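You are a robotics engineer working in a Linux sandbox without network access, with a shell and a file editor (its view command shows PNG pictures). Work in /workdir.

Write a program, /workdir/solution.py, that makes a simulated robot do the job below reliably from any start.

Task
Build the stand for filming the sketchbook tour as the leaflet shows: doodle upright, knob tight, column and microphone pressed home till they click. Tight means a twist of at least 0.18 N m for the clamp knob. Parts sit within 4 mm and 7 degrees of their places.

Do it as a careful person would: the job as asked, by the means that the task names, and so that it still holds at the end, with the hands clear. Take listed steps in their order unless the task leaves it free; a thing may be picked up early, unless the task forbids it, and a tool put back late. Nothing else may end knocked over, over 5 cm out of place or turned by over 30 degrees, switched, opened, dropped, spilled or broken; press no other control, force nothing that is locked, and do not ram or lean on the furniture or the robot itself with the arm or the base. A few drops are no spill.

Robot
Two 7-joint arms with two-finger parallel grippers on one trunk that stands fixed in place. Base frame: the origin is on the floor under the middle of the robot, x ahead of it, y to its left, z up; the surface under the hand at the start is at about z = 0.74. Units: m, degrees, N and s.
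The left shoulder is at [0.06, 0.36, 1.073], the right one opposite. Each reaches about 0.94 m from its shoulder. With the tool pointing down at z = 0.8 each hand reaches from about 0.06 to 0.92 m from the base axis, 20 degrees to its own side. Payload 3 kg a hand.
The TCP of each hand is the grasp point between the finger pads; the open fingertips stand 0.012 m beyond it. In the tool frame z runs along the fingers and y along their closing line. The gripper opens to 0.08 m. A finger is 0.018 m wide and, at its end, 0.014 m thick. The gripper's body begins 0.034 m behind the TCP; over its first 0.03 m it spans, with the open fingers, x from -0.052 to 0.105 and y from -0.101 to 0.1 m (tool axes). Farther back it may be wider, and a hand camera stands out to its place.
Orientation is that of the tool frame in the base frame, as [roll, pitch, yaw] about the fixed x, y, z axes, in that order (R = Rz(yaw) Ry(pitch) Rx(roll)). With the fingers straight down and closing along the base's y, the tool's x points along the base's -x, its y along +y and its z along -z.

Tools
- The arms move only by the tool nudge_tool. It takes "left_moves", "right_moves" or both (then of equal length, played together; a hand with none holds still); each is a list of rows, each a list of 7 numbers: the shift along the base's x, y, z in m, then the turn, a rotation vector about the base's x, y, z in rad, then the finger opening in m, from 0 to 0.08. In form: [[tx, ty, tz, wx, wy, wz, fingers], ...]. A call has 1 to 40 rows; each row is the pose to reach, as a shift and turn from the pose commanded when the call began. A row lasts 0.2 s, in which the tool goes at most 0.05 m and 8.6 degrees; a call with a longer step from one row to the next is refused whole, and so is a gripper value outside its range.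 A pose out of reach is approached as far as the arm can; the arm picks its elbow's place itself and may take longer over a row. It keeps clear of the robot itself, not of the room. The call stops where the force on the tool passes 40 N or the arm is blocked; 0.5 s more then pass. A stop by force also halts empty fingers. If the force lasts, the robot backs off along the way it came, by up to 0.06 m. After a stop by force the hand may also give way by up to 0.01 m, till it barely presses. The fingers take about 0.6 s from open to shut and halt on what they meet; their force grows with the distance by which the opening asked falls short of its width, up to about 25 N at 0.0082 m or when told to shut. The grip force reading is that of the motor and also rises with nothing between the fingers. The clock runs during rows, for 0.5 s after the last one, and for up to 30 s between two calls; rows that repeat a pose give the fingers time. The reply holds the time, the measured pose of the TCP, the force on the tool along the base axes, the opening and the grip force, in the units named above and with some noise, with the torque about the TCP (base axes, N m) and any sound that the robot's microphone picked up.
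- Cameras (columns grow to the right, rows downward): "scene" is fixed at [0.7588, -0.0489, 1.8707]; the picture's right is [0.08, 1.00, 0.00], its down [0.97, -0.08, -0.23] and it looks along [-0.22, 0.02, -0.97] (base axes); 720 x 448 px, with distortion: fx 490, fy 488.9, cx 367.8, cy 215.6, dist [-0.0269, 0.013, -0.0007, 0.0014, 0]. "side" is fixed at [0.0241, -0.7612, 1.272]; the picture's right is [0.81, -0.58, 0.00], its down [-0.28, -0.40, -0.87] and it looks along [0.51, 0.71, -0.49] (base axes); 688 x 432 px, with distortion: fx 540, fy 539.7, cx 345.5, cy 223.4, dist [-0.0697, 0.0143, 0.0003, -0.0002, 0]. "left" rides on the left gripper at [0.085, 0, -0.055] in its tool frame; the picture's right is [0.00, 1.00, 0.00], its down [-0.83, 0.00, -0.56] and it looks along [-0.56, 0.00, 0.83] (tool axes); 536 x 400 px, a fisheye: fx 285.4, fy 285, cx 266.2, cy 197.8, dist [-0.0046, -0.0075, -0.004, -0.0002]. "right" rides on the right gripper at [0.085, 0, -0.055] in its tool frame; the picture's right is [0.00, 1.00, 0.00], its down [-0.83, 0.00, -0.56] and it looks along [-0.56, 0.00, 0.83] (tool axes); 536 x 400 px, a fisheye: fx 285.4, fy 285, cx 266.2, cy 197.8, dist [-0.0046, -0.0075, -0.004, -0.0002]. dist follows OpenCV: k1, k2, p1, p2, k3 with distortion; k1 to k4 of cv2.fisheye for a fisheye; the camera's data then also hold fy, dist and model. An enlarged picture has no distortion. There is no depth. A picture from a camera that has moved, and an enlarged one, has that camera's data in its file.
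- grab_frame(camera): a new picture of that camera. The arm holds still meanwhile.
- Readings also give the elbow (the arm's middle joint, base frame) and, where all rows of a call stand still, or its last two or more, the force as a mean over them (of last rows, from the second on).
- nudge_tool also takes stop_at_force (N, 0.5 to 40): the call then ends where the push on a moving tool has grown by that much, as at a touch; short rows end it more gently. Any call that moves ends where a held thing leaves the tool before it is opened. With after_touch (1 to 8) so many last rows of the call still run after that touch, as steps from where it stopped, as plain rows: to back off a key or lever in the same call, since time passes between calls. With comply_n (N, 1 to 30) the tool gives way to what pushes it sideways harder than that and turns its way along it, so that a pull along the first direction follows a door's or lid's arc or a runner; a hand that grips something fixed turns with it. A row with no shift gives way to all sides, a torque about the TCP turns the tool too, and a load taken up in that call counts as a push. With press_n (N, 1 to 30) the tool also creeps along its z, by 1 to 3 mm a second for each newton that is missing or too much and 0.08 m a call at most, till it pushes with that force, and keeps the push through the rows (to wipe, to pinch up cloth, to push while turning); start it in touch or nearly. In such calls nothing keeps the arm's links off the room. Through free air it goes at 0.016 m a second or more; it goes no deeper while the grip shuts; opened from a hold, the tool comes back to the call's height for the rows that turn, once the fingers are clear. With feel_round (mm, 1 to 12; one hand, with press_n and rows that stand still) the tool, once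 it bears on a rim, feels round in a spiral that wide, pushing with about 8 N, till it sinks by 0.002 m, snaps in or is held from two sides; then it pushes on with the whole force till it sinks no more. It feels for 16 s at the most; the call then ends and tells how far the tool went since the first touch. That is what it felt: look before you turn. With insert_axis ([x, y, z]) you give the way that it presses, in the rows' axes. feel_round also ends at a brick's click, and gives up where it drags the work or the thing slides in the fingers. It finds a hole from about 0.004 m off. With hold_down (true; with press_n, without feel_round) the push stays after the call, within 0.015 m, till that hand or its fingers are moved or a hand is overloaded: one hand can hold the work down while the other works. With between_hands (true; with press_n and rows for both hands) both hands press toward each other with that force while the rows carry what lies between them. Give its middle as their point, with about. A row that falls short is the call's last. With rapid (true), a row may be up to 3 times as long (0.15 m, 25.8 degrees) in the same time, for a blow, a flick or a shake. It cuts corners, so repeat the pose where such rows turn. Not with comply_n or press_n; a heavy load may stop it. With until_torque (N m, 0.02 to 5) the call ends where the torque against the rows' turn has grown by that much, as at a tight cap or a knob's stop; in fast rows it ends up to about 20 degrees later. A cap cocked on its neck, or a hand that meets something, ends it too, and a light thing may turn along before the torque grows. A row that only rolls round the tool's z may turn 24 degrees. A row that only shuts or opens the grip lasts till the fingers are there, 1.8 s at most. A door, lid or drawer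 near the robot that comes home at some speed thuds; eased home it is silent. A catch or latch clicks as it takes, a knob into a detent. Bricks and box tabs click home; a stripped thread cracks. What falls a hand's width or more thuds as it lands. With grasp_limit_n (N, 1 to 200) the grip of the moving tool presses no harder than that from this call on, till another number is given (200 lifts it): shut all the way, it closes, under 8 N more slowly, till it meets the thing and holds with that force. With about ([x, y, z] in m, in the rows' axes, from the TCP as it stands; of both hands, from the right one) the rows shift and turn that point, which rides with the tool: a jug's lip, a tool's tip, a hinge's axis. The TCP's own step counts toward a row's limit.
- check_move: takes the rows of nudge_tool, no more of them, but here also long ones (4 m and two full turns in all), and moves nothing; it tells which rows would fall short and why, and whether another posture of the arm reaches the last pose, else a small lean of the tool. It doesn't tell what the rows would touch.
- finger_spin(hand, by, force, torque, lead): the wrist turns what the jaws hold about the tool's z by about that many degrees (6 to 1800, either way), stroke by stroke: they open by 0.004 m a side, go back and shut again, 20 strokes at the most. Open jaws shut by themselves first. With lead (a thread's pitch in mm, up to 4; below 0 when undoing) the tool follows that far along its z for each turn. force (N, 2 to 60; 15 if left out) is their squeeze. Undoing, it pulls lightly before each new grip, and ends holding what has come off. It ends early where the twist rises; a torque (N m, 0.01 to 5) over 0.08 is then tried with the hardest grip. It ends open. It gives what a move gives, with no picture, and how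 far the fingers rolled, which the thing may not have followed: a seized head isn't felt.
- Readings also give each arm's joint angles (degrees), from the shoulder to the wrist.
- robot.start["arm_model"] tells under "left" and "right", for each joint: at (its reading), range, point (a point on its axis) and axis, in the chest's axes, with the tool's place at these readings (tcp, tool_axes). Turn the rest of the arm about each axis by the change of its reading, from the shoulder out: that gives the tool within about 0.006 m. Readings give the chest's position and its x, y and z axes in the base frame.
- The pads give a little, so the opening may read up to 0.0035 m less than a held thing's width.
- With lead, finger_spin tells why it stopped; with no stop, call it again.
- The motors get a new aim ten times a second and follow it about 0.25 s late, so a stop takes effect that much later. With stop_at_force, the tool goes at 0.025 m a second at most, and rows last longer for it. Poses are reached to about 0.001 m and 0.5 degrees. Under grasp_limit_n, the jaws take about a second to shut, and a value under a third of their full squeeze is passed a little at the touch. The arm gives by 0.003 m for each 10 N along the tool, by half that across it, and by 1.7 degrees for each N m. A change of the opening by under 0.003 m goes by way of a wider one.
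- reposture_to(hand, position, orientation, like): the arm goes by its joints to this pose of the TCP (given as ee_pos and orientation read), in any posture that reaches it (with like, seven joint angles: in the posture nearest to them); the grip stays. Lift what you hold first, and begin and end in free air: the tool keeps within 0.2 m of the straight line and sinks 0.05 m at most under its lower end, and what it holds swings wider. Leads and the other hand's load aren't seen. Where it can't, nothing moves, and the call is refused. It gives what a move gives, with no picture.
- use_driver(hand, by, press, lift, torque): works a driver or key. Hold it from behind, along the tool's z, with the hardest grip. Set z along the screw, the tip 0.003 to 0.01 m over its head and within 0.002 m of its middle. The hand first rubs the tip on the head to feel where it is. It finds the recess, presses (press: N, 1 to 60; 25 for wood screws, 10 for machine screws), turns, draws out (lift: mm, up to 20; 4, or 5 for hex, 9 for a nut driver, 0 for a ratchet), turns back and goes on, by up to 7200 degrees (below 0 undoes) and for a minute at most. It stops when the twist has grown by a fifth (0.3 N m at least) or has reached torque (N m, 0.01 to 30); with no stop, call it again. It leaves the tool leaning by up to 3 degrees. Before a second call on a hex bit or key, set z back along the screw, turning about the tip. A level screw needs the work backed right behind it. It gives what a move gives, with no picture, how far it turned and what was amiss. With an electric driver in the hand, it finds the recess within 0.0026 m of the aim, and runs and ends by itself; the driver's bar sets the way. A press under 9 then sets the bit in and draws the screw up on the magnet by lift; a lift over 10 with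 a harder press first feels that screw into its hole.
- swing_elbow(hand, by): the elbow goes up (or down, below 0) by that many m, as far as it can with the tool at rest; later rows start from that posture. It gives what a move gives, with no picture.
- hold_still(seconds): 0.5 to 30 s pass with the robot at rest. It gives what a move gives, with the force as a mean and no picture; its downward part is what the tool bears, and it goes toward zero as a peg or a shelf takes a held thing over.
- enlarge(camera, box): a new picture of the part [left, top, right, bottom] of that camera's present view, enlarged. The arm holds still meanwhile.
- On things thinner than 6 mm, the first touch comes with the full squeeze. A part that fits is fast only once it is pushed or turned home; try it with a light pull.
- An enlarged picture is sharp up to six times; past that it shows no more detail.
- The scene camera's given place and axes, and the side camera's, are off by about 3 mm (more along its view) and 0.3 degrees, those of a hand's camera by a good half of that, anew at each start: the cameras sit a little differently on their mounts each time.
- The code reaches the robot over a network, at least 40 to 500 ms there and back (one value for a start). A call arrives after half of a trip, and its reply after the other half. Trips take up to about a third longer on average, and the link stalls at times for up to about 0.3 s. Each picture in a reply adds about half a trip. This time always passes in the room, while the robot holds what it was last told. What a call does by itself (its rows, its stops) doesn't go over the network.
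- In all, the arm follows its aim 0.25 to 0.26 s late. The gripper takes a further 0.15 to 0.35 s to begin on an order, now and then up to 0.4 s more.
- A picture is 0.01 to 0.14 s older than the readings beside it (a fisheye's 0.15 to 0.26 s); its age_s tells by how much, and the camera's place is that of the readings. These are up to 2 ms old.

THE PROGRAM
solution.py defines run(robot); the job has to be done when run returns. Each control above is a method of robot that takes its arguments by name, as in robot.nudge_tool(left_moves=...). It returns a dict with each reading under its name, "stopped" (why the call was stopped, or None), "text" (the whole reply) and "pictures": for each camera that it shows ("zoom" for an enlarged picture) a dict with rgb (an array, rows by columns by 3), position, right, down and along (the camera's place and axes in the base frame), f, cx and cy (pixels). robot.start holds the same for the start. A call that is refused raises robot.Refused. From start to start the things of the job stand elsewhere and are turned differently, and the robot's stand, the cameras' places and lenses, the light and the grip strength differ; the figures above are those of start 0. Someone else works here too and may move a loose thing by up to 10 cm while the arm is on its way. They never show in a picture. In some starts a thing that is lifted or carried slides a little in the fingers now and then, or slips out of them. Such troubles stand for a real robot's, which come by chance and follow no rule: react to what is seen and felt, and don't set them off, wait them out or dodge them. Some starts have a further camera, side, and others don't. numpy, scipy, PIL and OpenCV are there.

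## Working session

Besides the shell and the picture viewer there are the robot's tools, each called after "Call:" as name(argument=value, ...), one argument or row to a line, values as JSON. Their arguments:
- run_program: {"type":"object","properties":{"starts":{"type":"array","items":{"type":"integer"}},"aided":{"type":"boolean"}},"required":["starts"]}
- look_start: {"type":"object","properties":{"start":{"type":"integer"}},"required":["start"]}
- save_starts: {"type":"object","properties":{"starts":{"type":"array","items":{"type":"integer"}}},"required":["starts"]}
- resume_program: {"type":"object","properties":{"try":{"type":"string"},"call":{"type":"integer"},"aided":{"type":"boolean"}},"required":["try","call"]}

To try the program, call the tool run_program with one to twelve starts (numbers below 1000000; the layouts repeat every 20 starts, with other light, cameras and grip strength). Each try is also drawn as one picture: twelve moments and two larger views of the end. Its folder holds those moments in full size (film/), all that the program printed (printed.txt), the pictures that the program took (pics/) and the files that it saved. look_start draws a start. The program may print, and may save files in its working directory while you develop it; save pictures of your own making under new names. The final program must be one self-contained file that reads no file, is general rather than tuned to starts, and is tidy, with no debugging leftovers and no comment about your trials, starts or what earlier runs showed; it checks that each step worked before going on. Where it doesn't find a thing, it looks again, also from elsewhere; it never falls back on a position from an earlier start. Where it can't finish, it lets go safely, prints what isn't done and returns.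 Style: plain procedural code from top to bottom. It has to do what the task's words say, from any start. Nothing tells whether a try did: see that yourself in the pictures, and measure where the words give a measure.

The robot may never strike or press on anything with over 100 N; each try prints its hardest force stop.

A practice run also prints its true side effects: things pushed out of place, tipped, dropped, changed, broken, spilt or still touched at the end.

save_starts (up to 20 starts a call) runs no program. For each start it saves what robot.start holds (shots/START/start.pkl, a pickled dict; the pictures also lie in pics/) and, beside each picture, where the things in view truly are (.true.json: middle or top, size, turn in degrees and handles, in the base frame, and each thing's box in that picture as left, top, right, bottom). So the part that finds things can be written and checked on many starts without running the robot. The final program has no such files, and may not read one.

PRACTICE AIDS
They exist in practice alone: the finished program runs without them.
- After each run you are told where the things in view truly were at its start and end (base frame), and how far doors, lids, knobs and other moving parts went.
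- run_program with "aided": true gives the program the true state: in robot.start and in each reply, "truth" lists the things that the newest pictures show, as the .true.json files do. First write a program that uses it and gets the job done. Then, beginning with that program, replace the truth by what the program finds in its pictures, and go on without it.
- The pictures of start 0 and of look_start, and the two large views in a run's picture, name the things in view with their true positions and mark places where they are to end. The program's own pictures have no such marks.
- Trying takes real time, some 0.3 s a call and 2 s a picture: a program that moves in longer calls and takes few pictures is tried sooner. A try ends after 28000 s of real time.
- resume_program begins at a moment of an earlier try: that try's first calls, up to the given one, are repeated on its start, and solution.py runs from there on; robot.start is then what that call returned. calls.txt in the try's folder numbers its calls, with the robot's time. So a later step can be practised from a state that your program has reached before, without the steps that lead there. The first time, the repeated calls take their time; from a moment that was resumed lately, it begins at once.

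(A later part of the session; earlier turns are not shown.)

```bash
cd /workdir && cat dev/p6_job.py
```

```text
# ---------------------------------------------------------------- picking up

def replan(job, plan):
    """The plan brought up to date with what has been seen since."""
    goals = [seat(job, plan.name) if plan.onto_stand else plan.goal]
    fresh = plan_move(job, plan.name, goals, plan.onto_stand, plan)
    if fresh is None or fresh.cost > plan.cost + 4:
        fresh = plan_fitting(job, plan.name) if plan.onto_stand else plan_move(job, plan.name, goals, False)
    if fresh is None:
        raise Setback('no grip takes the %s' % plan.name)
    return fresh


def side_look(job, plan):
    """A view of a part from beside the way that the hand will take to it."""
    start = tool(job, plan.hand)[:3, 3]
    beside = [plan.pick @ pose((x, y, -z)) for z in (0.11, 0.15) for x, y in [(0, 0.08), (0, -0.08), (0.06, 0), (-0.05, 0)]]
    beside[:2] = sorted(beside[:2], key=lambda T: np.linalg.norm(T[:3, 3] - start))
    view = view_from(job, plan.hand, beside + [backed(plan.pick, 0.11)],
                     outline_points(plan.name, job.where[plan.name], 45 * MM))
    if view is None:
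        job.shunned.append(sign_of(plan.hand, plan.pick))
        raise Setback('there is no room to look at the %s' % plan.name)
    return view


def pick_up(job, plan):
    """Measures a part from two sides, takes it and lifts it."""
    name = plan.name
    views = [side_look(job, plan)]
    for _ in range(3):
        if not recognise(job, views, name):
            raise Setback('the %s is not where it was' % name)
        if len(views) == 1:
            refresh_neighbours(job, views[0], name)
        plan = replan(job, plan)
        hand = plan.hand
        job.opening[hand] = plan.opening
        if len(views) > 1 and arrived(job, hand, backed(plan.pick, HOVER), 12 * MM, 10):
            break
        travel(job, hand, backed(plan.pick, HOVER))
        views.append(hand_view(job, hand, outline_points(name, job.where[name], 10 * MM)))
    else:
        raise Setback('no grip on the %s holds good' % name)
    set_fingers(job, hand, plan.opening)
    settle(job, hand, backed(plan.pick, HOVER - 0.025))
    if feel(job, hand, plan.pick) and not arrived(job, hand, plan.pick, 2 * MM, 2):
        job.shunned.append(sign_of(hand, plan.pick))
        raise Setback('the fingers met something on their way to the %s' % name)
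    view = hand_view(job, hand, outline_points(name, job.where[name], 6 * MM))
    score, T = best_fit([view], name, [job.where[name]], (2, 2, 1, 1, 1, 3), (3, 2, 1.5, 1, 0.7, 0.5))
    if score < 0.8 * SURE:
        raise Setback('the %s is no longer between the fingers' % name)
    set_fingers(job, hand, 0)
    if abs(job.readings[hand + '_opening'] - plan.width + MM) > 3.5 * MM:
        job.shunned.append(sign_of(hand, plan.pick))
        raise Setback('the fingers did not close on the %s' % name)
    job.held = plan
    del job.where[name]
    lift(job)


def lift(job):
    """Raises the held part straight up, clear of its place if it is there."""
    name, hand = job.held.name, job.held.hand
    rise = 0.045
    if SEATS[name][0] in job.fitted:
        x, y, z = (inverse(seat(job, name)) @ tool(job, hand) @ job.held.grip)[:3, 3]
        if np.hypot(x, y) < 15 * MM:
            rise = (SEATS[name][2] + 15) * MM - z
    if feel(job, hand, shifted(tool(job, hand), rise * UP), 12):
        raise Setback('the %s does not come free' % name)


# ---------------------------------------------------------------- putting down

def bring(job, goal, height):
    """The tool pose that holds the part so high over a pose."""
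    return shifted(goal, height * UP) @ inverse(job.held.grip)


def height_over(job, goal):
    return (tool(job, job.held.hand) @ job.held.grip)[2, 3] - goal[2, 3]


def let_go(job):
    """Opens the fingers a little and draws them back."""
    held, job.held = job.held, None
    job.where[held.name] = tool(job, held.hand) @ held.grip
    set_fingers(job, held.hand, min(WIDE, held.width + 7 * MM))
    if feel(job, held.hand, backed(tool(job, held.hand), 0.04)):
        raise Setback('the fingers caught on the %s' % held.name)


def hover_over(job, goal, height):
    """Carries the held part to so high over a pose and measures how it sits in the fingers there."""
    for _ in range(3):
        travel(job, job.held.hand, bring(job, goal, height))
        check_grip(job)
        if arrived(job, job.held.hand, bring(job, goal, height), 8 * MM, 5):
            return
    raise Setback('the %s does not keep still in the fingers' % job.held.name)


def put_down(job, goal):
    """Sets the held part down on the table or a board."""
    hover_over(job, goal, 0.03)
    settle(job, job.held.hand, bring(job, goal, 0.02))
    feel(job, job.held.hand, bring(job, goal, -4 * MM), 3, 2 * MM)
    let_go(job)


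def put_aside(job):
    """Sets the held part down on a free spot that suits the grip it is in."""
    held = job.held
    for turn in turns_to_rest_in(held.name):
        goals = np.array([T for place in free_places(job, held.name, turn) for T in twins(held.name, place)])
        if len(goals):
            places, near = goals @ inverse(held.grip), surroundings(job, held.name, goals)
            best = cheapest(strain(held.hand, places, 92),
                            lambda k: rate_place(job, held.hand, places[k], held.width, *near, 0.03), 22)[1]
            if best is not None:
                return put_down(job, goals[best])
    raise Setback('there is no room to put the %s down' % held.name)


# ---------------------------------------------------------------- fitting

def refit_parent(job, hand, name):
    """Measures what a part is to sit on, with the hand that brings it."""
    parent, _, entry = SEATS[name]
    reach = max(0.04, MODELS[name]['radius']) if parent != 'base' else 0.09
    view = hand_view(job, hand, carry(seat(job, name), entry * MM * UP + reach * AROUND))
    before = agreement([view], MODELS[parent], job.where[parent])
    score, T = best_fit([view], parent, [job.where[parent]], (2, 2, 0.15, 0.1, 0.1, 1), (2, 1.5, 1, 1, 0.7, 0.5))
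    if max(before, score) < 0.8 * SURE:
        raise Setback('the %s is not where it was' % parent)
    if score > before:
        job.where[parent] = T


def press(job, force, rows, **options):
    """Pushes the held part straight down with a force."""
    hand = job.held.hand
    play(job, hand, [tool(job, hand)] * rows, press_n=force, insert_axis=[0, 0, -1], **options)


def lower(job, goal, until):
    """Lowers the held part by touch while it yields. Tells whether it got down to a height."""
    hand = job.held.hand
    for _ in range(5):
        before = height_over(job, goal)
        feel(job, hand, shifted(tool(job, hand), (job.held.fall - before - 2 * MM) * UP), 7, 4 * MM if before > 0.04 else 2 * MM)
        if height_over(job, goal) < until:
            return True
        if before - height_over(job, goal) < 0.5 * MM:
            break
    return False


def slip_in(job, goal, until):
    """Lowers the held part into its place, feeling for the way in where it meets a rim."""
    if not lower(job, goal, until):
        press(job, 10, 10, feel_round=3)
    return height_over(job, goal) < until or lower(job, goal, until)


def click_home(job, goal):
    """Presses the held part down until it is heard to click."""
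    job.sounds = ''
    if not slip_in(job, goal, 4.5 * MM):
        return False
    for force in (15, 22, 30):
        press(job, force, 8)
        if 'snap' in job.sounds or 'click' in job.sounds:
            return True
    return False


def screw_tight(job, goal):
    """Sets the knob on the thread and turns it until it is tight."""
    lower(job, goal, 9 * MM)
    hand = job.held.hand
    for _ in range(3):
        reply = call(job, 'finger_spin', hand=hand, by=1800, force=20, torque=0.3, lead=1.0)
        print(reply['text'][:300], reply['stopped'], height_over(job, goal))
        if reply['stopped']:
            return True
    return False


def sits_well(job, hand, name):
    """Whether a part that was let go is seen in its place; if not, it is noted where it is."""
    goal = seat(job, name)
    points = outline_points(name, goal, 10 * MM)
    views = [hand_view(job, hand, points)]
    score, T = best_fit(views, name, [goal], (2, 2, 2, 2, 2, 5), (3, 2, 1.5, 1, 0.7, 0.5))
    if score < 0.5 or not alike(name, T, goal, 2.5 * MM, 4):
        views += views_round(job, hand, points, 0.17, [(-50, 0), (50, 0)])
        starts = [job.where[name]] + jostled(name, goal, [(0, 0, dz, 0, 0, 0) for dz in (0, 6)])
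        score, T = best_fit(views, name, starts, (4, 4, 4, 6, 6, 8))
    job.where[name] = T
    return score > SURE and alike(name, T, goal, 3 * MM, 5.5)


def put_in_place(job):
    held = job.held
    name, hand, entry = held.name, held.hand, SEATS[held.name][2] * MM
    for attempt in range(3):
        if attempt:
            lift(job)
        hover_over(job, seat(job, name), entry + 15 * MM)
        refit_parent(job, hand, name)
        goal = seat(job, name)
        settle(job, hand, bring(job, goal, entry + 4 * MM))
        if name in ('column', 'microphone'):
            home = click_home(job, goal)
        elif name == 'knob':
            home = screw_tight(job, goal)
        else:
            home = slip_in(job, goal, held.fall + 2 * MM)
        if home:
            break
    else:
        raise Setback('the %s does not go home' % name)
    let_go(job)
    if not sits_well(job, hand, name):
        job.last_seen[name] = middle_of(name, goal)
        raise Setback('the %s does not sit in its place' % name)
    job.where[name] = seat(job, name)
    job.fitted.append(name)


def move_part(job, plan):
    pick_up(job, plan)
    if job.held.onto_stand:
        put_in_place(job)
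    else:
        put_down(job, job.held.goal)


def free_hands(job):
    """Puts down what is held and draws the fingers back from whatever they are near."""
    if job.held:
        lift(job)
        put_aside(job)
    for hand in HANDS:
        if hand not in job.parked:
            if job.opening[hand] == 0:
                set_fingers(job, hand, min(WIDE, job.readings[hand + '_opening'] + 8 * MM))
            feel(job, hand, backed(tool(job, hand), 0.06), 8)


def fit_part(job, name):
    """Gets one part into its place, taking stock and starting afresh after each setback."""
    troubled = name not in job.where
    for _ in range(10):
        try:
            if troubled:
                free_hands(job)
                take_stock(job)
                find_again(job, name)
                troubled = False
            move_part(job, plan_fitting(job, name))
            if name in job.fitted:
                return
        except Setback as setback:
            print('Setback:', setback)
            troubled = True
    raise Setback('the %s could not be fitted' % name)


def run(robot):
    job = SimpleNamespace(robot=robot, readings=dict(robot.start), sounds='', table=0.74, table_top=None, where={},
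                          last_seen={}, fitted=['base'], held=None, clutter=np.zeros((0, 3)), parked=set(), shunned=[],
                          arms={hand: read_arm(robot.start, hand) for hand in HANDS},
                          opening={hand: WIDE for hand in HANDS}, gain={hand: np.ones(3) for hand in HANDS},
                          mount={camera: np.eye(4) for camera in ('left', 'right', 'scene')})
    begin(job)
    for name in PARTS:
        if name not in job.fitted:
            fit_part(job, name)
    for hand in HANDS:
        park(job, hand)


def begin(job):
    for hand in HANDS:
        move(job, hand, shifted(tool(job, hand), (-0.05, 0, 1.1 - tool(job, hand)[2, 3])))
        park(job, hand)
    survey(job)
```

```bash
cd /workdir && cat dev/p2_see.py
```

```text
# ---------------------------------------------------------------- seeing a known shape

def make_view(picture, camera, gain=(1.0, 1.0, 1.0)):
    """An enlarged picture with its camera's pose, in colours freed of the camera's cast."""
    T = np.eye(4)
    axes = np.array([picture['right'], picture['down'], picture['along']]).T
    T[:3, :3] = Rotation.from_matrix(axes).as_matrix()
    T[:3, 3] = picture['position']
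    rgb = picture['rgb'].astype(np.float32) * np.float32(gain)
    return dict(T=T, f=picture['f'], centre=np.array([picture['cx'], picture['cy']]), rgb=rgb,
                leeway=1.0 if camera == 'scene' else 2.5, blockers=[], slopes={})


def project(view, points):
    local = (np.asarray(points) - view['T'][:3, 3]) @ view['T'][:3, :3]
    return view['centre'] + view['f'] * local[..., :2] / np.maximum(local[..., 2:], 1e-3)


def sample(image, pixels):
    grid = np.ascontiguousarray(pixels.reshape(len(pixels), -1, 2), np.float32)
    out = cv2.remap(image, grid, None, cv2.INTER_LINEAR, borderMode=cv2.BORDER_REPLICATE)
    return out.reshape(pixels.shape[:-1] + image.shape[2:])


def in_picture(view, pixels, margin=3):
    height, width = view['rgb'].shape[:2]
    return ((pixels > margin) & (pixels < np.array([width, height]) - 1 - margin)).all(-1)


def hidden(model, eye, points):
    """Which points lie behind a face of the model, seen from the eye; all in the model's frame."""
    faces = model['faces'] - eye
    reach = np.einsum('ij,ij->i', faces[:, 0], model['normals'])
    faces, normals, reach = faces[reach < 0], model['normals'][reach < 0], reach[reach < 0]
    rays = points - eye
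    covered = rays @ normals.T < reach - 0.05 * MM
    for k in range(4):
        covered &= rays @ np.cross(faces[:, k], faces[:, (k + 1) % 4]).T <= 1e-14
    return covered.any(1)


def unblocked(view, model, T, points):
    """Which points (in the model's frame) the view shows."""
    eye = view['T'][:3, 3]
    world = carry(T, points)
    seen = in_picture(view, project(view, world)) & ~hidden(model, carry(inverse(T), eye), points)
    sight = unit(carry(T, model['middle']) - eye)
    cone = model['radius'] / np.linalg.norm(carry(T, model['middle']) - eye)
    for other, place in view['blockers']:
        way = carry(place, other['middle']) - eye
        in_line = np.linalg.norm(np.cross(way, sight)) < other['radius'] + 1.3 * cone * np.linalg.norm(way)
        if other is not model and in_line and seen.any():
            back = inverse(place)
            seen[seen] = ~hidden(other, carry(back, eye), carry(back, world[seen]))
    return seen


def visible_edges(view, model, T):
    """Indices of the edge points that the view shows, and whether each lies on an outline."""
    eye = carry(inverse(T), view['T'][:3, 3])
    facing = np.einsum('ijk,ik->ij', model['normals'][model['sides']], unit(eye - model['points']))
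    outline = (facing.max(1) > 0) & (facing.min(1) <= 0)
    index = np.flatnonzero(outline | (model['crease'] & (facing.min(1) > 0.08)))
    index = index[unblocked(view, model, T, model['points'][index])]
    return index, outline[index]


def edge_pixels(view, model, T, index):
    """Pixel, unit normal and share of the picture (pixels of length) of edge points."""
    pixels = project(view, carry(T, model['points'][index]))
    run = project(view, carry(T, model['points'][index] + model['tangents'][index])) - pixels
    return pixels, unit(run[:, ::-1] * [1, -1]), np.linalg.norm(run, axis=1)


def polarity(view, model, T, index, pixels, normals):
    """+1 where an outline has to grow brighter along its normal, -1 where darker, 0 where either may be."""
    faces = model['sides'][index]
    outward = model['normals'][faces].sum(1)
    outward = project(view, carry(T, model['points'][index] + MM * outward)) - pixels
    shade = np.select([model['colours'][faces[:, 0]] == colour for colour in SHADES], list(SHADES.values()))
    return -shade * np.sign(np.einsum('ij,ij->i', outward, normals))


def slopes(view, blur):
    """Gradients of the picture, on a scale on which dark and bright things show edges alike."""
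    if blur not in view['slopes']:
        level = cv2.GaussianBlur(np.log(view['rgb'] + 30), (0, 0), blur)
        view['slopes'][blur] = [cv2.Sobel(level, -1, *way, scale=blur * 2.5 / 8) for way in ((1, 0), (0, 1))]
    return view['slopes'][blur]


def nearest_edges(view, pixels, normals, reach, signs):
    """Offset (pixels) and strength of the best edge of the picture along each normal."""
    blur = 1.1 if reach < 8 else 1.8
    steps = np.arange(-np.ceil(reach) - 1, np.ceil(reach) + 2)
    line = pixels[:, None] + steps[:, None] * normals[:, None]
    gx, gy = (sample(image, line) for image in slopes(view, blur))
    nx, ny = normals[:, None, :1], normals[:, None, 1:]
    across = gx * nx + gy * ny
    profile = np.linalg.norm(across, axis=2) * (across.sum(2) * signs[:, None] >= 0)
    askew = np.linalg.norm(gx * ny - gy * nx, axis=2)
    before, here, after = profile[:, :-2], profile[:, 1:-1], profile[:, 2:]
    strength = np.maximum(here - 1.5 * askew[:, 1:-1], 0) * (here >= before) * (here > after)
    best = np.argmax(np.sqrt(strength) * np.exp(-(steps[1:-1] / reach) ** 2), axis=1)
    before, here, after, strength = (a[np.arange(len(best)), best] for a in (before, here, after, strength))
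    fine = 0.5 * (after - before) / np.maximum(2 * here - before - after, 1e-6)
    return steps[best + 1] + np.clip(fine, -0.5, 0.5), strength


def edge_equations(view, model, T, reach, about):
    """Linear equations (rows, offsets in m, weights) for the small move of T that puts its edges on the picture's."""
    index, outline = visible_edges(view, model, T)
    if len(index) < 4:
        return np.zeros((0, 6)), np.zeros(0), np.zeros(0), index
    world = carry(T, model['points'][index])
    axes, eye = view['T'][:3, :3], view['T'][:3, 3]
    pixels, normals, share = edge_pixels(view, model, T, index)
    scale = view['f'] / ((world - eye) @ axes[:, 2])
    signs = outline * polarity(view, model, T, index, pixels, normals)
    offset, strength = nearest_edges(view, pixels, normals, max(2.5, reach * np.median(scale)), signs)
    lean = np.einsum('ij,ij->i', normals, pixels - view['centre']) / view['f']
    push = np.column_stack([normals, -lean]) @ axes.T
    weight = strength ** 2 / (strength ** 2 + 0.12 ** 2) * np.minimum(share / scale / (1.5 * MM), 2)
    return np.column_stack([push, np.cross(world - about, push)]), offset / scale, weight, index


def stitch(tiles):
    """One picture from enlarged pictures of a fixed camera."""
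    f = min(tile['f'] for tile in tiles)
    spans = np.array([[(np.array(corner) - [tile['cx'], tile['cy']]) * f / tile['f']
                       for corner in ([0, 0], tile['rgb'].shape[1::-1])] for tile in tiles])
    centre = -spans[:, 0].min(0)
    size = tuple(int(n) for n in spans[:, 1].max(0) + centre)
    rgb = np.zeros((size[1], size[0], 3), np.uint8)
    for tile, span in zip(tiles, spans):
        warp = np.column_stack([np.eye(2) * f / tile['f'], span[0] + centre])
        covered = cv2.warpAffine(np.full(tile['rgb'].shape[:2], 255, np.uint8), warp, size) == 255
        rgb[covered] = cv2.warpAffine(tile['rgb'], warp, size)[covered]
    return dict(tiles[0], rgb=rgb, f=f, cx=centre[0], cy=centre[1])


def floor_plan(view, low, high, z, cell):
    """The picture as it falls on a level plane (rows along x, columns along y), and where it has data."""
    xs, ys = (np.arange(low[k], high[k], cell) for k in (0, 1))
    grid = np.stack([*np.meshgrid(xs, ys, indexing='ij'), np.full((len(xs), len(ys)), z)], -1)
    pixels = project(view, grid)
    spread = np.median(np.linalg.norm(np.diff(pixels[::8, ::8], axis=0), axis=2)) / 8
    rgb = cv2.GaussianBlur(view['rgb'], (0, 0), 0.4 * spread) if spread > 1.5 else view['rgb']
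    return sample(rgb, pixels), in_picture(view, pixels), grid


def tones(rgb):
    level = np.log(rgb + 15)
    return np.stack([level[..., 0] - level[..., 1], level[..., 2] - level[..., 1], level.mean(-1)], -1)


def likeness(tone, colour, leeway=1.0):
    """How well tones fit a named colour, from 0 to 1."""
    low, high = np.array(COLOURS[colour], np.float32).T
    softness = np.float32([0.03, 0.03, 0.15]) + np.float32([0.1, 0.1, 0]) * np.minimum(abs(low), abs(high))
    beyond = np.maximum(np.maximum(low - tone, tone - high), 0) / (leeway * softness)
    return np.exp(-0.5 * (beyond ** 2).sum(-1))


def table_gain(view, table_z):
    """Factors for red, green and blue that give the bare table top its usual colour."""
    rgb, shown, _ = floor_plan(view, (0.42, -0.75), (1.0, 0.35), table_z, 6 * MM)
    tone = tones(rgb[shown])
    centre = np.array([0, -0.08, np.median(tone[:, 2])])
    for width in (0.12, 0.08, 0.05, 0.04, 0.04):
        weight = np.exp(-0.5 * (((tone - centre) / [width, 1.3 * width, 0.35]) ** 2).sum(1)) + 1e-12
        centre = weight @ tone / weight.sum()
    return TABLE_COLOUR / (weight @ rgb[shown] / weight.sum())


def visible_skin(view, model, T):
    """Points on the faces that the view shows (base frame), their colours and their shares of the picture."""
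    eye = carry(inverse(T), view['T'][:3, 3])
    facing = np.einsum('ij,ij->i', model['normals'][model['skin_face']], unit(eye - model['skin']))
    index = np.flatnonzero(facing > 0.15)
    index = index[::1 + len(index) // 600]
    index = index[unblocked(view, model, T, model['skin'][index])]
    return carry(T, model['skin'][index]), model['colours'][model['skin_face'][index]], facing[index]


def agreement(views, model, T, slack=0.6 * MM):
    """How well the views bear out this pose by edges and colours, from 0 to 1."""
    edge_sum = edge_total = colour_sum = colour_total = 0.0
    for view in views:
        index, outline = visible_edges(view, model, T)
        points, colours, shares = visible_skin(view, model, T)
        if len(index) < 8 or len(points) < 4:
            continue
        pixels, normals, share = edge_pixels(view, model, T, index)
        scale = view['f'] / ((carry(T, model['middle']) - view['T'][:3, 3]) @ view['T'][:3, 2])
        tolerance = max(1.2, slack * scale)
        signs = outline * polarity(view, model, T, index, pixels, normals)
        offset, strength = nearest_edges(view, pixels, normals, 2 * tolerance, signs)
        weight = share / scale * np.where(outline, 1, 0.5)
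        edge_sum += weight @ (strength ** 2 / (strength ** 2 + 0.07 ** 2) * np.exp(-0.5 * (offset / tolerance) ** 2))
        edge_total += weight.sum()
        tone = tones(sample(view['rgb'], project(view, points)))
        for colour in set(colours):
            mine = colours == colour
            weight = shares[mine] / np.sqrt(shares[mine].sum())
            colour_sum += weight @ likeness(tone[mine], colour, view['leeway'])
            colour_total += weight.sum()
    return edge_sum / edge_total * colour_sum / colour_total if edge_total else 0.0


def fit(views, model, start, spread, reaches=(5, 4, 3, 2, 1.5, 1, 0.7, 0.5), axes=np.eye(3)):
    """The pose near start whose edges fit the views.

    spread is how far it may be from start (three mm, three degrees) along and about the axes."""
    about = carry(start, model['middle'])
    frame = np.kron(np.eye(2), axes)
    stiffness = frame @ np.diag((MM / (np.array(spread) * ([MM] * 3 + [np.pi / 180] * 3))) ** 2) @ frame.T
    T = start
    for reach in reaches:
        middle = carry(T, model['middle'])
        matrix = stiffness.copy()
        target = stiffness @ np.concatenate([about - middle, turn_between(T, start)])
        for view in views:
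            rows, offsets, weight, _ = edge_equations(view, model, T, reach * MM, middle)
            weight = weight / (1 + (offsets / (0.4 * reach * MM)) ** 2)
            matrix += rows.T @ (rows * weight[:, None])
            target += rows.T @ (weight * offsets)
        T = nudged(T, np.linalg.solve(matrix, target), middle)
    return T


def fit_with_camera(views, model, start, spread, reaches=(12, 12, 9, 9, 6, 6, 4, 4, 4, 3, 3, 2, 2, 1.5, 1, 1, 0.7)):
    """The pose of a thing together with the error in the mount of the camera that took the views."""
    spread = np.concatenate([spread, (0.6, 0.6, 1.0, 0.06, 0.06, 0.04)]) * np.tile([MM] * 3 + [np.pi / 180] * 3, 2)
    stiffness = np.diag((MM / spread) ** 2)
    T, mount = start, np.eye(4)
    for reach in reaches:
        about = T[:3, 3]
        matrix = stiffness.copy()
        target = stiffness @ np.concatenate([start[:3, 3] - about, turn_between(T, start),
                                             -mount[:3, 3], turn_between(mount, np.eye(4))])
        for view in views:
            camera = view['T'] @ mount
            rows, offsets, weight, index = edge_equations(dict(view, T=camera), model, T, reach * MM, about)
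            weight = weight / (1 + (offsets / (0.4 * reach * MM)) ** 2)
            arms = carry(T, model['points'][index[:len(rows)]]) - camera[:3, 3]
            rows = np.column_stack([rows, -rows[:, :3] @ camera[:3, :3], np.cross(rows[:, :3], arms) @ camera[:3, :3]])
            matrix += rows.T @ (rows * weight[:, None])
            target += rows.T @ (weight * offsets)
        step = np.linalg.solve(matrix, target)
        T, mount = nudged(T, step[:6], about), mount @ pose(step[6:9], np.degrees(step[9:]))
    return T, mount


def resting(name, turn, place=(0, 0, 0)):
    """Pose of a thing that is turned so and lies on a level surface with its middle over a place."""
    T = pose(turn=turn)
    model = MODELS[name]
    middle = carry(T, model['middle'])
    return shifted(T, np.array(place) - [middle[0], middle[1], carry(T, model['faces'])[..., 2].min()])


def search(view, name, lies, low, high, z, keep=4):
    """The likeliest poses of a thing in a part of the table, found by trying every place and turn.

    lies are the ways in which it may lie, as (turn, yaws)."""
    model = SKETCHES[name]
    cell = max(2 * MM, model['radius'] / 40)
    eye = view['T'][:3, 3]
    level = z + min(model['middle'][2], 20 * MM)
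    rim = int((1.2 * model['radius'] + 30 * MM) / cell)
    rgb, shown, grid = floor_plan(view, np.array(low) - rim * cell, np.array(high) + rim * cell, level, cell / 2)
    gx, gy = slopes(dict(rgb=rgb, slopes={}), 1.0)[::-1]
    layers = {}
    for k in range(8):
        c, s = np.cos(k * np.pi / 8), np.sin(k * np.pi / 8)
        strength = np.maximum(np.linalg.norm(c * gx + s * gy, axis=2) - np.linalg.norm(s * gx - c * gy, axis=2), 0)
        response = cv2.dilate(np.float32(shown * strength ** 2 / (strength ** 2 + 0.1 ** 2)), np.ones((3, 3)))
        layers[k] = np.ascontiguousarray(cv2.GaussianBlur(response, (0, 0), 1.2)[::2, ::2])
    tone = tones(rgb[::2, ::2])
    for colour in set(model['colours']):
        layers[colour] = np.float32(likeness(tone, colour, view['leeway']) * shown[::2, ::2])
    grid = grid[::2, ::2]
    main = max(set(model['colours']), key=lambda colour: (model['colours'][model['skin_face']] == colour).sum())
    whole = dict(view, f=1.0, centre=np.array([50.0, 50.0]), rgb=np.empty((100, 100, 0)), blockers=[])
    side = max(8, int((eye[2] - z) * min(0.25 / cell, 1.2 / model['middle'][2])))
    found = []
    for top in range(rim, grid.shape[0] - rim, side):
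        for left in range(rim, grid.shape[1] - rim, side):
            rows, columns = min(side, grid.shape[0] - rim - top), min(side, grid.shape[1] - rim - left)
            if layers[main][top - rim // 2:top + rows + rim // 2, left - rim // 2:left + columns + rim // 2].sum() < 8:
                continue
            anchor = grid[top + rows // 2, left + columns // 2]

            def average(points, keys, weights):
                flat = eye + (points - eye) * ((level - eye[2]) / (points[:, 2:] - eye[2]))
                steps = np.clip(np.rint((flat - anchor)[:, :2] / cell), -rim, rim).astype(int) + [top, left]
                total = np.zeros((rows, columns), np.float32)
                for (i, j), key, weight in zip(steps, keys, np.float32(weights / weights.sum())):
                    total += weight * layers[key][i:i + rows, j:j + columns]
                return total

            for turn, yaws in lies:
                lying = resting(name, turn)
                for yaw in yaws:
                    T = pose((anchor[0], anchor[1], z), (0, 0, yaw)) @ lying
                    index, outline = visible_edges(whole, model, T)
                    points, colours, shares = visible_skin(whole, model, T)
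                    if len(index) < 8 or len(points) < 4:
                        continue
                    run = model['tangents'][index] @ T[:3, :3].T
                    edge = carry(T, model['points'][index])
                    run -= (edge - eye) * run[:, 2:] / (edge[:, 2:] - eye[2])
                    bins = np.rint(np.arctan2(run[:, 0], -run[:, 1]) / (np.pi / 8)).astype(int) % 8
                    score = average(edge, bins, np.linalg.norm(run, axis=1) * np.where(outline, 1, 0.5))
                    shares = shares / np.sqrt([shares[colours == colour].sum() for colour in colours])
                    score *= average(points, colours, shares)
                    for _ in range(2):
                        i, j = np.unravel_index(np.argmax(score), score.shape)
                        found.append((score[i, j], shifted(T, grid[top + i, left + j] - anchor)))
                        score[max(0, i - 8):i + 9, max(0, j - 8):j + 9] = 0
    chosen = []
    for score, T in sorted(found, key=lambda entry: -entry[0]):
        if len(chosen) < keep and score > 0.02 and not any(alike(name, T, other, 10 * MM, 25) for other in chosen):
            chosen.append(T)
    return chosen


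def twins(name, T):
    """The poses in which a thing looks as it does in T."""
    turns = [pose(turn=(0, 0, yaw)) for yaw in range(0, 360, PERIOD[name] or 15)]
    if name in ('battery', 'long spacer', 'short spacer'):
        over = pose(2 * MODELS[name]['middle'] * UP, (180, 0, 0))
        turns += [over @ turn for turn in turns]
    return [T @ turn for turn in turns]


def nearest_twin(name, T, like):
    return min(twins(name, T), key=lambda twin: -np.trace(twin[:3, :3].T @ like[:3, :3]))


def misfit(name, T, like):
    """Distance (m) and angle (degrees) between two poses of a thing, leaving out turns that change nothing."""
    T, middle = nearest_twin(name, T, like), MODELS[name]['middle']
    angle = degrees_between(T, like) if PERIOD[name] else np.degrees(np.arccos(min(1, T[:3, 2] @ like[:3, 2])))
    return np.linalg.norm(carry(T, middle) - carry(like, middle)), angle


def alike(name, T, like, shift, angle):
    apart, turned_by = misfit(name, T, like)
    return apart < shift and turned_by < angle


def ways_to_lie(name, fallen=False):
    """How a thing lies when it is laid out, or else may lie after a fall, as (turn, yaws)."""
    step = np.clip(0.25 / MODELS[name]['radius'], 3, 10)
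    if name not in TUMBLES:
        return [((0, 0, 0), np.arange(-24, 25, step))]
    upright = [] if name == 'column' else [((0, 0, 0), np.arange(0, PERIOD[name] or 1, step))]
    return upright + [(turn, np.arange(0, 360, step)) for turn in TUMBLES[name] if fallen or not upright]


def sightings(view, name, lies, low, high, z, keep=4):
    """Fitted (score, pose) of a thing in one view, the best first."""
    model = MODELS[name]
    found = []
    for T in search(view, name, lies, low, high, z, keep):
        wide = max(1, model['radius'] / 0.1)
        T = fit([view], model, T, (20, 20, 1.5, 1, 1, 20), np.array([4, 3, 3, 2, 2]) * wide)
        found.append((agreement([view], model, T, wide * MM), T))
    return sorted(found, key=lambda entry: -entry[0])
```

```bash
cd /workdir && cat dev/p3_robot.py dev/dbg.py
```

```text
# ---------------------------------------------------------------- the arms

HANDS = {'left': 1, 'right': -1}
DOWN = np.diag([-1.0, 1.0, -1.0, 1.0])
WIDE = 0.08
HOVER = 0.075


class Setback(Exception):
    """A step did not work out and has to be taken up again."""


def call(job, control, **arguments):
    try:
        reply = getattr(job.robot, control)(**arguments)
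    except job.robot.Refused as refusal:
        raise Setback('the robot refused a call: %s' % refusal)
    job.readings.update(reply)
    job.sounds += ' %s' % reply.get('heard', '')
    return reply


def tool(job, hand):
    T = np.eye(4)
    T[:3, :3] = Rotation.from_euler('xyz', job.readings[hand + '_orientation'], degrees=True).as_matrix()
    T[:3, 3] = job.readings[hand + '_ee_pos']
    return T


def tool_pose(place, yaw, lean=(0, 0)):
    """The tool pointing down, turned by a yaw and then leant by a level rotation vector (degrees)."""
    return pose(place, (lean[0], lean[1], 0)) @ pose(turn=(0, 0, yaw)) @ DOWN


def lean_of(T):
    return np.degrees(np.arccos(np.clip(-T[2, 2], -1, 1)))


def heading(hand, T):
    return np.degrees(np.arctan2(T[1, 3] - 0.36 * HANDS[hand], T[0, 3] - 0.06))


def unfold(hand, T):
    """Place, yaw and lean of a tool pose as six numbers, the yaw counted within the wrist's range."""
    lean = unit(np.cross(T[:3, 2], UP)) * lean_of(T)
    upright = pose(turn=-lean) @ T @ DOWN
    middle = heading(hand, T) - 45 * HANDS[hand]
    yaw = middle + (np.degrees(np.arctan2(upright[1, 0], upright[0, 0])) - middle + 180) % 360 - 180
    return np.array([*T[:3, 3], yaw, *lean[:2]])


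def backed(T, by):
    return shifted(T, -by * T[:3, 2])


def joint_frames(arm, angles):
    """Points and axes of the joints and the pose of the tool at these joint angles (rad), in the base frame."""
    T, points, axes = arm['chest'], [], []
    for point, axis, turn in zip(arm['point'], arm['axis'], angles - arm['at']):
        points.append(T[:3, :3] @ point + T[:3, 3])
        axes.append(T[:3, :3] @ axis)
        hinge = np.eye(4)
        hinge[:3, :3] = cv2.Rodrigues(axis * turn)[0]
        hinge[:3, 3] = point - hinge[:3, :3] @ point
        T = T @ hinge
    return np.array(points), np.array(axes), T @ arm['tool']


def posture(job, hand, T):
    """Joint angles (rad) with the elbow up that reach a tool pose, or None."""
    arm = job.arms[hand]
    easy = np.radians([-HANDS[hand] * heading(hand, T), 20, 0, 100, 0, 60,
                       HANDS[hand] * (unfold(hand, T)[3] - heading(hand, T))])
    angles = easy
    for count in range(45):
        points, axes, now = joint_frames(arm, angles)
        error = np.concatenate([T[:3, 3] - now[:3, 3], 0.3 * turn_between(now, T)])
        if count > 6 and np.linalg.norm(error) < 0.5 * MM:
            return angles
        slope = np.vstack([np.cross(axes, now[:3, 3] - points).T, 0.3 * axes.T])
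        pull = (easy - angles) * [0.1, 0, 0.2, 0, 0.1, 0, 0] * (count < 6)
        step = pull + slope.T @ np.linalg.solve(slope @ slope.T + 1e-4 * np.eye(6), error - slope @ pull)
        angles = np.clip(angles + step / max(1, abs(step).max() / 0.5), *arm['limits'])
    return None


def read_arm(start, hand):
    model = start['arm_model'][hand]
    chest, end = pose(start['chest position']), pose(model['tcp'])
    chest[:3, :3], end[:3, :3] = np.transpose(start['chest axes']), np.transpose(model['tool_axes'])
    limits = np.array(model['range']).T + [[8], [-8]]
    limits[0, 3] = 34
    return dict(chest=chest, tool=end, point=np.array(model['point']), axis=unit(np.array(model['axis'])),
                at=np.radians(model['at']), limits=np.radians(limits))


def between(hand, start, end, step, turn):
    """Tool poses from start to end, at most a step (m) and a turn (degrees) apart."""
    a, b = unfold(hand, start), unfold(hand, end)
    count = max(distance(start, end) / step, (abs(b[3] - a[3]) + 0.7 * np.linalg.norm(b[4:] - a[4:])) / turn,
                np.linalg.norm(b[4:] - a[4:]) / turn)
    return [tool_pose(c[:3], c[3], c[4:]) for c in np.linspace(a, b, int(count) + 2)[1:]]


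def rows_through(job, hand, poses):
    now, last, rows = tool(job, hand), np.zeros(3), []
    for T in poses:
        turn = turn_between(now, T)
        last = turn - 2 * np.pi * unit(turn) if np.linalg.norm(turn - last) > np.pi else turn
        rows.append([*map(float, T[:3, 3] - now[:3, 3]), *map(float, last), float(job.opening[hand])])
    return rows


def check_held(job):
    """Notes it if the held part has left the fingers."""
    held = job.held
    if held and job.readings[held.hand + '_opening'] < held.width - 7 * MM:
        job.held = None
        job.last_seen[held.name] = carry(tool(job, held.hand) @ held.grip, MODELS[held.name]['middle'])
        raise Setback('the %s slipped out of the fingers' % held.name)


def play(job, hand, poses, **options):
    """Takes the tool through poses, one for each row. Tells why it was stopped, if it was."""
    while poses:
        now = tool(job, hand)
        count = next((k for k, T in enumerate(poses) if k == 40 or degrees_between(now, T) > 165), len(poses))
        reply = call(job, 'nudge_tool', **{hand + '_moves': rows_through(job, hand, poses[:count])}, **options)
        check_held(job)
        if reply['stopped']:
            return reply['stopped']
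        poses = poses[count:]
    return None


def arrived(job, hand, end, shift, angle):
    return distance(tool(job, hand), end) < shift and degrees_between(tool(job, hand), end) < angle


def move(job, hand, *ends):
    """Moves through free air by way of some poses."""
    for way in (ends, ends[-1:]):
        poses = [tool(job, hand)]
        for end in way:
            poses += between(hand, poses[-1], end, 0.03 if job.held else 0.04, 7)
        stopped = play(job, hand, poses[1:] + poses[-1:] * 2)
        if stopped:
            raise Setback('the %s arm was stopped: %s' % (hand, stopped))
        if arrived(job, hand, ends[-1], 6 * MM, 2):
            return
    raise Setback('the %s arm fell short' % hand)


def feel(job, hand, end, force=6, step=4 * MM):
    """Moves finely until the tool is at a pose or touches something. Tells whether it touched."""
    poses = between(hand, tool(job, hand), end, step, 2)
    return play(job, hand, poses + poses[-1:], stop_at_force=force, comply_n=30) is not None


def settle(job, hand, end):
    """Goes to a pose close by as exactly as the arm can."""
    for _ in range(3):
        if feel(job, hand, end):
            raise Setback('the %s hand met something' % hand)
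        if arrived(job, hand, end, 0.6 * MM, 0.5):
            break


def set_fingers(job, hand, opening):
    job.opening[hand] = opening
    call(job, 'nudge_tool', **{hand + '_moves': rows_through(job, hand, [tool(job, hand)] * 3)})


# ---------------------------------------------------------------- keeping clear

def gripper_boxes(opening):
    """Middles and half sizes of boxes round the gripper, in the tool frame; those behind the fingers with room to spare."""
    half = opening / MM / 2
    spans = [(-25, 25, -105, 105, -50, -31), (-33, 33, -105, 105, -112, -50), (-55, -25, -19, 19, -85, -39),
             (72, 113, -19, 19, -86, -44), (52, 75, -10, 10, -92, -62), (30, 52, -10, 10, -102, -72),
             (-48, 48, -48, 48, -175, -105), (-92, -45, -36, 36, -160, -108)]
    for x, inner, outer, low, high in [(8.8, 0, 14.5, -5, 12.3), (10, 4, 20, -14, -5), (10.5, 7, 26, -34, -14)]:
        spans += [(-x, x, half + inner, half + outer, low, high), (-x, x, -half - outer, -half - inner, low, high)]
    spans = np.array(spans).reshape(-1, 3, 2) * MM
    return spans.mean(2), (spans[..., 1] - spans[..., 0]) / 2


def box_gap(job, T, middles, halves, points, table=True, far=25 * MM):
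    """The least gap between boxes that ride on a pose and the table or some points, up to a far one."""
    centres, extents = carry(T, middles), halves @ abs(T[:3, :3]).T
    low, high = (centres - extents).min(0), (centres + extents).max(0)
    gap = min(far, low[2] - job.table) if table else far
    near = points[points[:, 2] > low[2] - far]
    near = carry(inverse(T), near[((near > low - far) & (near < high + far)).all(1)]).T
    if near.size:
        x, y, z = (abs(near[k] - middles[:, k, None]) - halves[:, k, None] for k in range(3))
        gap = min(gap, np.maximum(np.maximum(x, y), z).min())
    return gap


def hand_gap(job, T, opening, points):
    return box_gap(job, T, *gripper_boxes(opening), points)


def part_gap(job, name, T, points):
    return box_gap(job, T, MODELS[name]['middle'][None], MODELS[name]['half'][None], points)


def arm_fits(job, hand, T, points):
    """Whether the arm reaches a tool pose with its wrist and forearm clear."""
    angles = posture(job, hand, T)
    if angles is None:
        return False
    joints = joint_frames(job.arms[hand], angles)[0]
    spine = np.concatenate([np.linspace(joints[3], joints[5], 7), np.linspace(joints[5], backed(T, 0.207)[:3, 3], 3)])
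    near = points[points[:, 2] > spine[:, 2].min() - 0.075]
    return spine[:, 2].min() > job.table + 0.08 and np.linalg.norm(near[:, None] - spine, axis=2).min(initial=1) > 0.075


def obstacles(job, without=()):
    clouds = [carry(T, MODELS[name]['shell']) for name, T in job.where.items() if name not in without]
    return np.concatenate(clouds + [job.clutter])


def way_gap(job, T, opening, points):
    gap = hand_gap(job, T, opening, points)
    return min(gap, part_gap(job, job.held.name, T @ job.held.grip, points)) if job.held else gap


def routes(start, end):
    """Ways from one tool pose to another, from straight to high and drawn in."""
    yield [end]
    for pull in (0, 0.06, 0.14):
        for rise in (0, 0.04, 0.08, 0.13, 0.2):
            height = max(start[2, 3], end[2, 3]) + rise
            raised = [shifted(T, (-pull * (T[0, 3] > 0.45), 0, height - T[2, 3])) for T in (start, end)]
            yield raised + [end]


def travel(job, hand, end):
    """Takes the hand, with what it holds, to a pose by a way that is clear and in reach."""
    for other in HANDS:
        if other != hand:
            park(job, other)
    job.parked.discard(hand)
    go_round(job, hand, end)


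def go_round(job, hand, end):
    start, points = tool(job, hand), obstacles(job)
    opening = max(job.opening[hand], job.readings[hand + '_opening'])
    gaps = [way_gap(job, T, opening, points) - MM for T in (start, end)]
    clear = []
    for route in routes(start, end):
        poses = [T for a, b in zip([start] + route, route) for T in between(hand, a, b, 0.02, 10)]
        needs = [min(20 * MM, *(gap + 0.25 * distance(T, stop) for gap, stop in zip(gaps, (start, end))))
                 for T in poses]
        if all(way_gap(job, T, opening, points) >= need for T, need in zip(poses, needs)):
            if all(arm_fits(job, hand, T, points) for T in poses[2::4]):
                clear.append(route)
                if in_reach(job, hand, poses):
                    return move(job, hand, *route)
                if len(clear) == 3:
                    break
    if not clear:
        raise Setback('there is no clear way for the %s arm' % hand)
    reset_posture(job, hand, end)
    move(job, hand, end)


def in_reach(job, hand, poses):
    poses = poses[::-1 - len(poses) // 20][::-1]
    reply = call(job, 'check_move', **{hand + '_moves': rows_through(job, hand, poses)})
    return 'fall short' not in reply['text']


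def reset_posture(job, hand, end):
    """Goes to a pose by the joints, with the elbow up."""
    orientation = Rotation.from_matrix(end[:3, :3]).as_euler('xyz', degrees=True)
    call(job, 'reposture_to', hand=hand, position=end[:3, 3].tolist(), orientation=orientation.tolist(),
         like=np.degrees(posture(job, hand, end)).tolist())
    check_held(job)


def park(job, hand):
    if hand not in job.parked:
        go_round(job, hand, tool_pose((0.27, 0.62 * HANDS[hand], 1.1), 30 * HANDS[hand]))
        job.parked.add(hand)


# ---- development hooks (not part of the final program)
import pickle, time, traceback, os
np.set_printoptions(suppress=True, precision=2, linewidth=200)
cv2.setNumThreads(1)
_LOG = {}
def log(*a):
    if 'f' not in _LOG: _LOG['f'] = open('log.txt', 'a')
    print(*a, file=_LOG['f'], flush=True)
_call, _best_fit, _plan_move, _run, _hand_view = call, best_fit, plan_move, run, hand_view
_NAMES = {'base':'filming stand base','battery':'battery pack','rest':'book rest','book':'open doodle book','column':'square column','long spacer':'long spacer','ring light':'ring light','short spacer':'short spacer','arm':'camera arm','knob':'clamp knob','microphone':'microphone','camera':'small camera'}
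def call(job, control, **a):
    _LOG['job'] = job
    r = _call(job, control, **a)
    _LOG['n'] = _LOG.get('n', 0) + 1
    if 'truth' in r: _LOG.setdefault('truth', {}).update({t['name']: t for t in r['truth']})
    if control not in ('enlarge', 'check_move'):
        h = a.get('hand') or ('left' if 'left_moves' in a else 'right')
        extra = {k: v for k, v in a.items() if 'moves' not in k and k not in ('hand',)}
        odd = {k: v for k, v in r.items() if not k.startswith(('left_', 'right_', 'chest', 'left j', 'right j')) and k not in ('text', 'time', 'pictures', 'truth') and v}
        log('  #%d t%.1f' % (_LOG['n'], r.get('time', 0)), control[:5], h[0], len(a.get(h + '_moves', [])), extra or '', (unfold(h, tool(job, h)) * [1e3, 1e3, 1e3, 1, 1, 1]).round(1), 'F', r[h + '_wrist_force'], 'o', r[h + '_opening'], 'q', np.round(r[h + '_joint angles']).astype(int), str(odd).replace('the force on the tool changed by as much as was asked; the commanded pose now lies', 'touch') if odd else '')
    elif control == 'check_move' and 'fall short' in r['text']: log('  check:', r['text'][:200])
    return r
def _overlay(view, items, r=10):
    im = np.ascontiguousarray((255 * np.clip(view['rgb'] / 255, 0, 1) ** 0.8).astype(np.uint8))
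    for model, T in items:
        idx, out = visible_edges(view, model, T)
        for p, o in zip(project(view, carry(T, model['points'][idx])), out): cv2.circle(im, (int(p[0] * 16), int(p[1] * 16)), r, (255, 0, 255) if o else (0, 255, 255), -1, cv2.LINE_AA, 4)
    return im[..., ::-1]
def hand_view(job, hand, points):
    v = _hand_view(job, hand, points); v['n'] = _LOG['n']; v['tool'] = tool(job, hand); v['opening'] = job.readings[hand + '_opening']
    names = {id(m): k for k, m in MODELS.items()}
    os.makedirs('v', exist_ok=True)
    pickle.dump(dict(v, rgb=cv2.imencode('.jpg', np.clip(v['rgb'] / job.gain[hand], 0, 255).round().astype(np.uint8), [1, 97])[1], gain=job.gain[hand], slopes={}, blockers=[(names[id(m)], T) for m, T in v['blockers'] if id(m) in names]), open('v/%03d.pkl' % v['n'], 'wb'))
    return v
def best_fit(views, name, starts, spread, *a, **k):
    t = time.process_time(); score, T = _best_fit(views, name, starts, spread, *a, **k)
    who = traceback.extract_stack()[-2].name; m = MODELS[name]['middle']; tr = _LOG.get('truth', {}).get(_NAMES.get(name))
    ax = k.get('axes', a[1] if len(a) > 1 else np.eye(3))
    log('fit', who, name, 'v', [v.get('n') for v in views], 'x%d' % len(starts), 'score %.2f' % score, 'moved', ax.T @ (carry(T, m) - carry(starts[0], m)) / MM, ax.T @ np.degrees(turn_between(starts[0], T)), 'err', ((carry(T, m) - tr['centre']) / MM).round(1) if tr else '', '%.1fs' % (time.process_time() - t))
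    if who != 'refresh_neighbours' and 'n' in views[-1]:
        cv2.imwrite('v/%03d_%s_%s.jpg' % (views[-1]['n'], who, name.replace(' ', '')), _overlay(views[-1], [(MODELS[name], T)]))
        pickle.dump(dict(name=name, views=[v['n'] for v in views], starts=starts, T=T, score=score, who=who, spread=spread, axes=ax), open('v/%03d_%s_%s.fit' % (views[-1]['n'], who, name.replace(' ', '')), 'wb'))
    return score, T
def plan_move(job, name, *a, **k):
    t = time.process_time(); p = _plan_move(job, name, *a, **k)
    log('plan', name, p and (p.hand, 'stand' if p.onto_stand else 'ASIDE', 'cost %.1f' % p.cost, 'tcp', (inverse(p.grip)[:3, 3] / MM).round(1), 'pick', unfold(p.hand, p.pick)[3:].round(), 'place', unfold(p.hand, p.goal @ inverse(p.grip))[3:].round(), 'fall', p.fall / MM), '%.1fs' % (time.process_time() - t))
    return p
def _save(job, tag):
    pickle.dump(({k: v for k, v in vars(job).items() if k not in ('robot', 'readings')}, {k: dict(p, rgb=np.zeros(p['rgb'].shape[:2] + (0,))) for k, p in job.robot.start['pictures'].items()}, _LOG['n']), open('state_%03d_%s.pkl' % (_LOG['n'], tag.replace(' ', '')), 'wb'))
_fit_part, _put_in_place, _begin, _height_over, _scene_view, _sightings = fit_part, put_in_place, begin, height_over, scene_view, sightings
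def fit_part(job, name):
    if job.held and RESUME: put_in_place(job); return
    _save(job, name); log('=====', name, 'at call', _LOG['n'], 'cpu %.0f' % time.process_time())
    return _fit_part(job, name)
def put_in_place(job):
    _save(job, 'held' + job.held.name)
    return _put_in_place(job)
def height_over(job, goal):
    h = _height_over(job, goal); D = inverse(goal) @ tool(job, job.held.hand) @ job.held.grip
    if _LOG.get('h') != _LOG['n']: log('   over', (D[:3, 3] / MM).round(1), np.degrees(turn_between(np.eye(4), D)).round(1))
    _LOG['h'] = _LOG['n']
    return h
def scene_view(job):
    v = _scene_view(job); os.makedirs('v', exist_ok=True)
    cv2.imwrite('v/%03d_scene.jpg' % _LOG['n'], np.clip(v['rgb'], 0, 255).astype(np.uint8)[..., ::-1], [1, 92])
    pickle.dump(dict(v, rgb=None, blockers=[]), open('v/%03d_scene.pkl' % _LOG['n'], 'wb'))
    return v
def sightings(view, name, *a, **k):
    t = time.process_time(); r = _sightings(view, name, *a, **k)
    log('sight', name, view.get('n', 'scene'), [('%.2f' % s, middle_of(name, T).round(3).tolist(), round(float(T[2, 2]), 1)) for s, T in r[:2]], '%.1fs' % (time.process_time() - t))
    return r
def _init(self, *a): Exception.__init__(self, *a); log('SETBACK', *a)
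Setback.__init__ = _init
RESUME = None
def begin(job):
    if RESUME:
        state, pictures, _LOG['n'] = pickle.load(open(RESUME, 'rb')); _LOG['job'] = job
        vars(job).update(state); job.robot.start['pictures'] = pictures
        return
    _begin(job)
    log('survey', {k: (T[:3, 3] / MM).round(1).tolist() for k, T in job.mount.items()}, job.gain, 'cpu %.0f' % time.process_time())
_read_arm = read_arm
def read_arm(start, hand):
    return None if RESUME else _read_arm(start, hand)
def run(robot):
    _LOG.clear()
    try: _run(robot)
    except Exception:
        log(traceback.format_exc()); print(traceback.format_exc()[-600:])
    log('cpu %.0f' % time.process_time())
```

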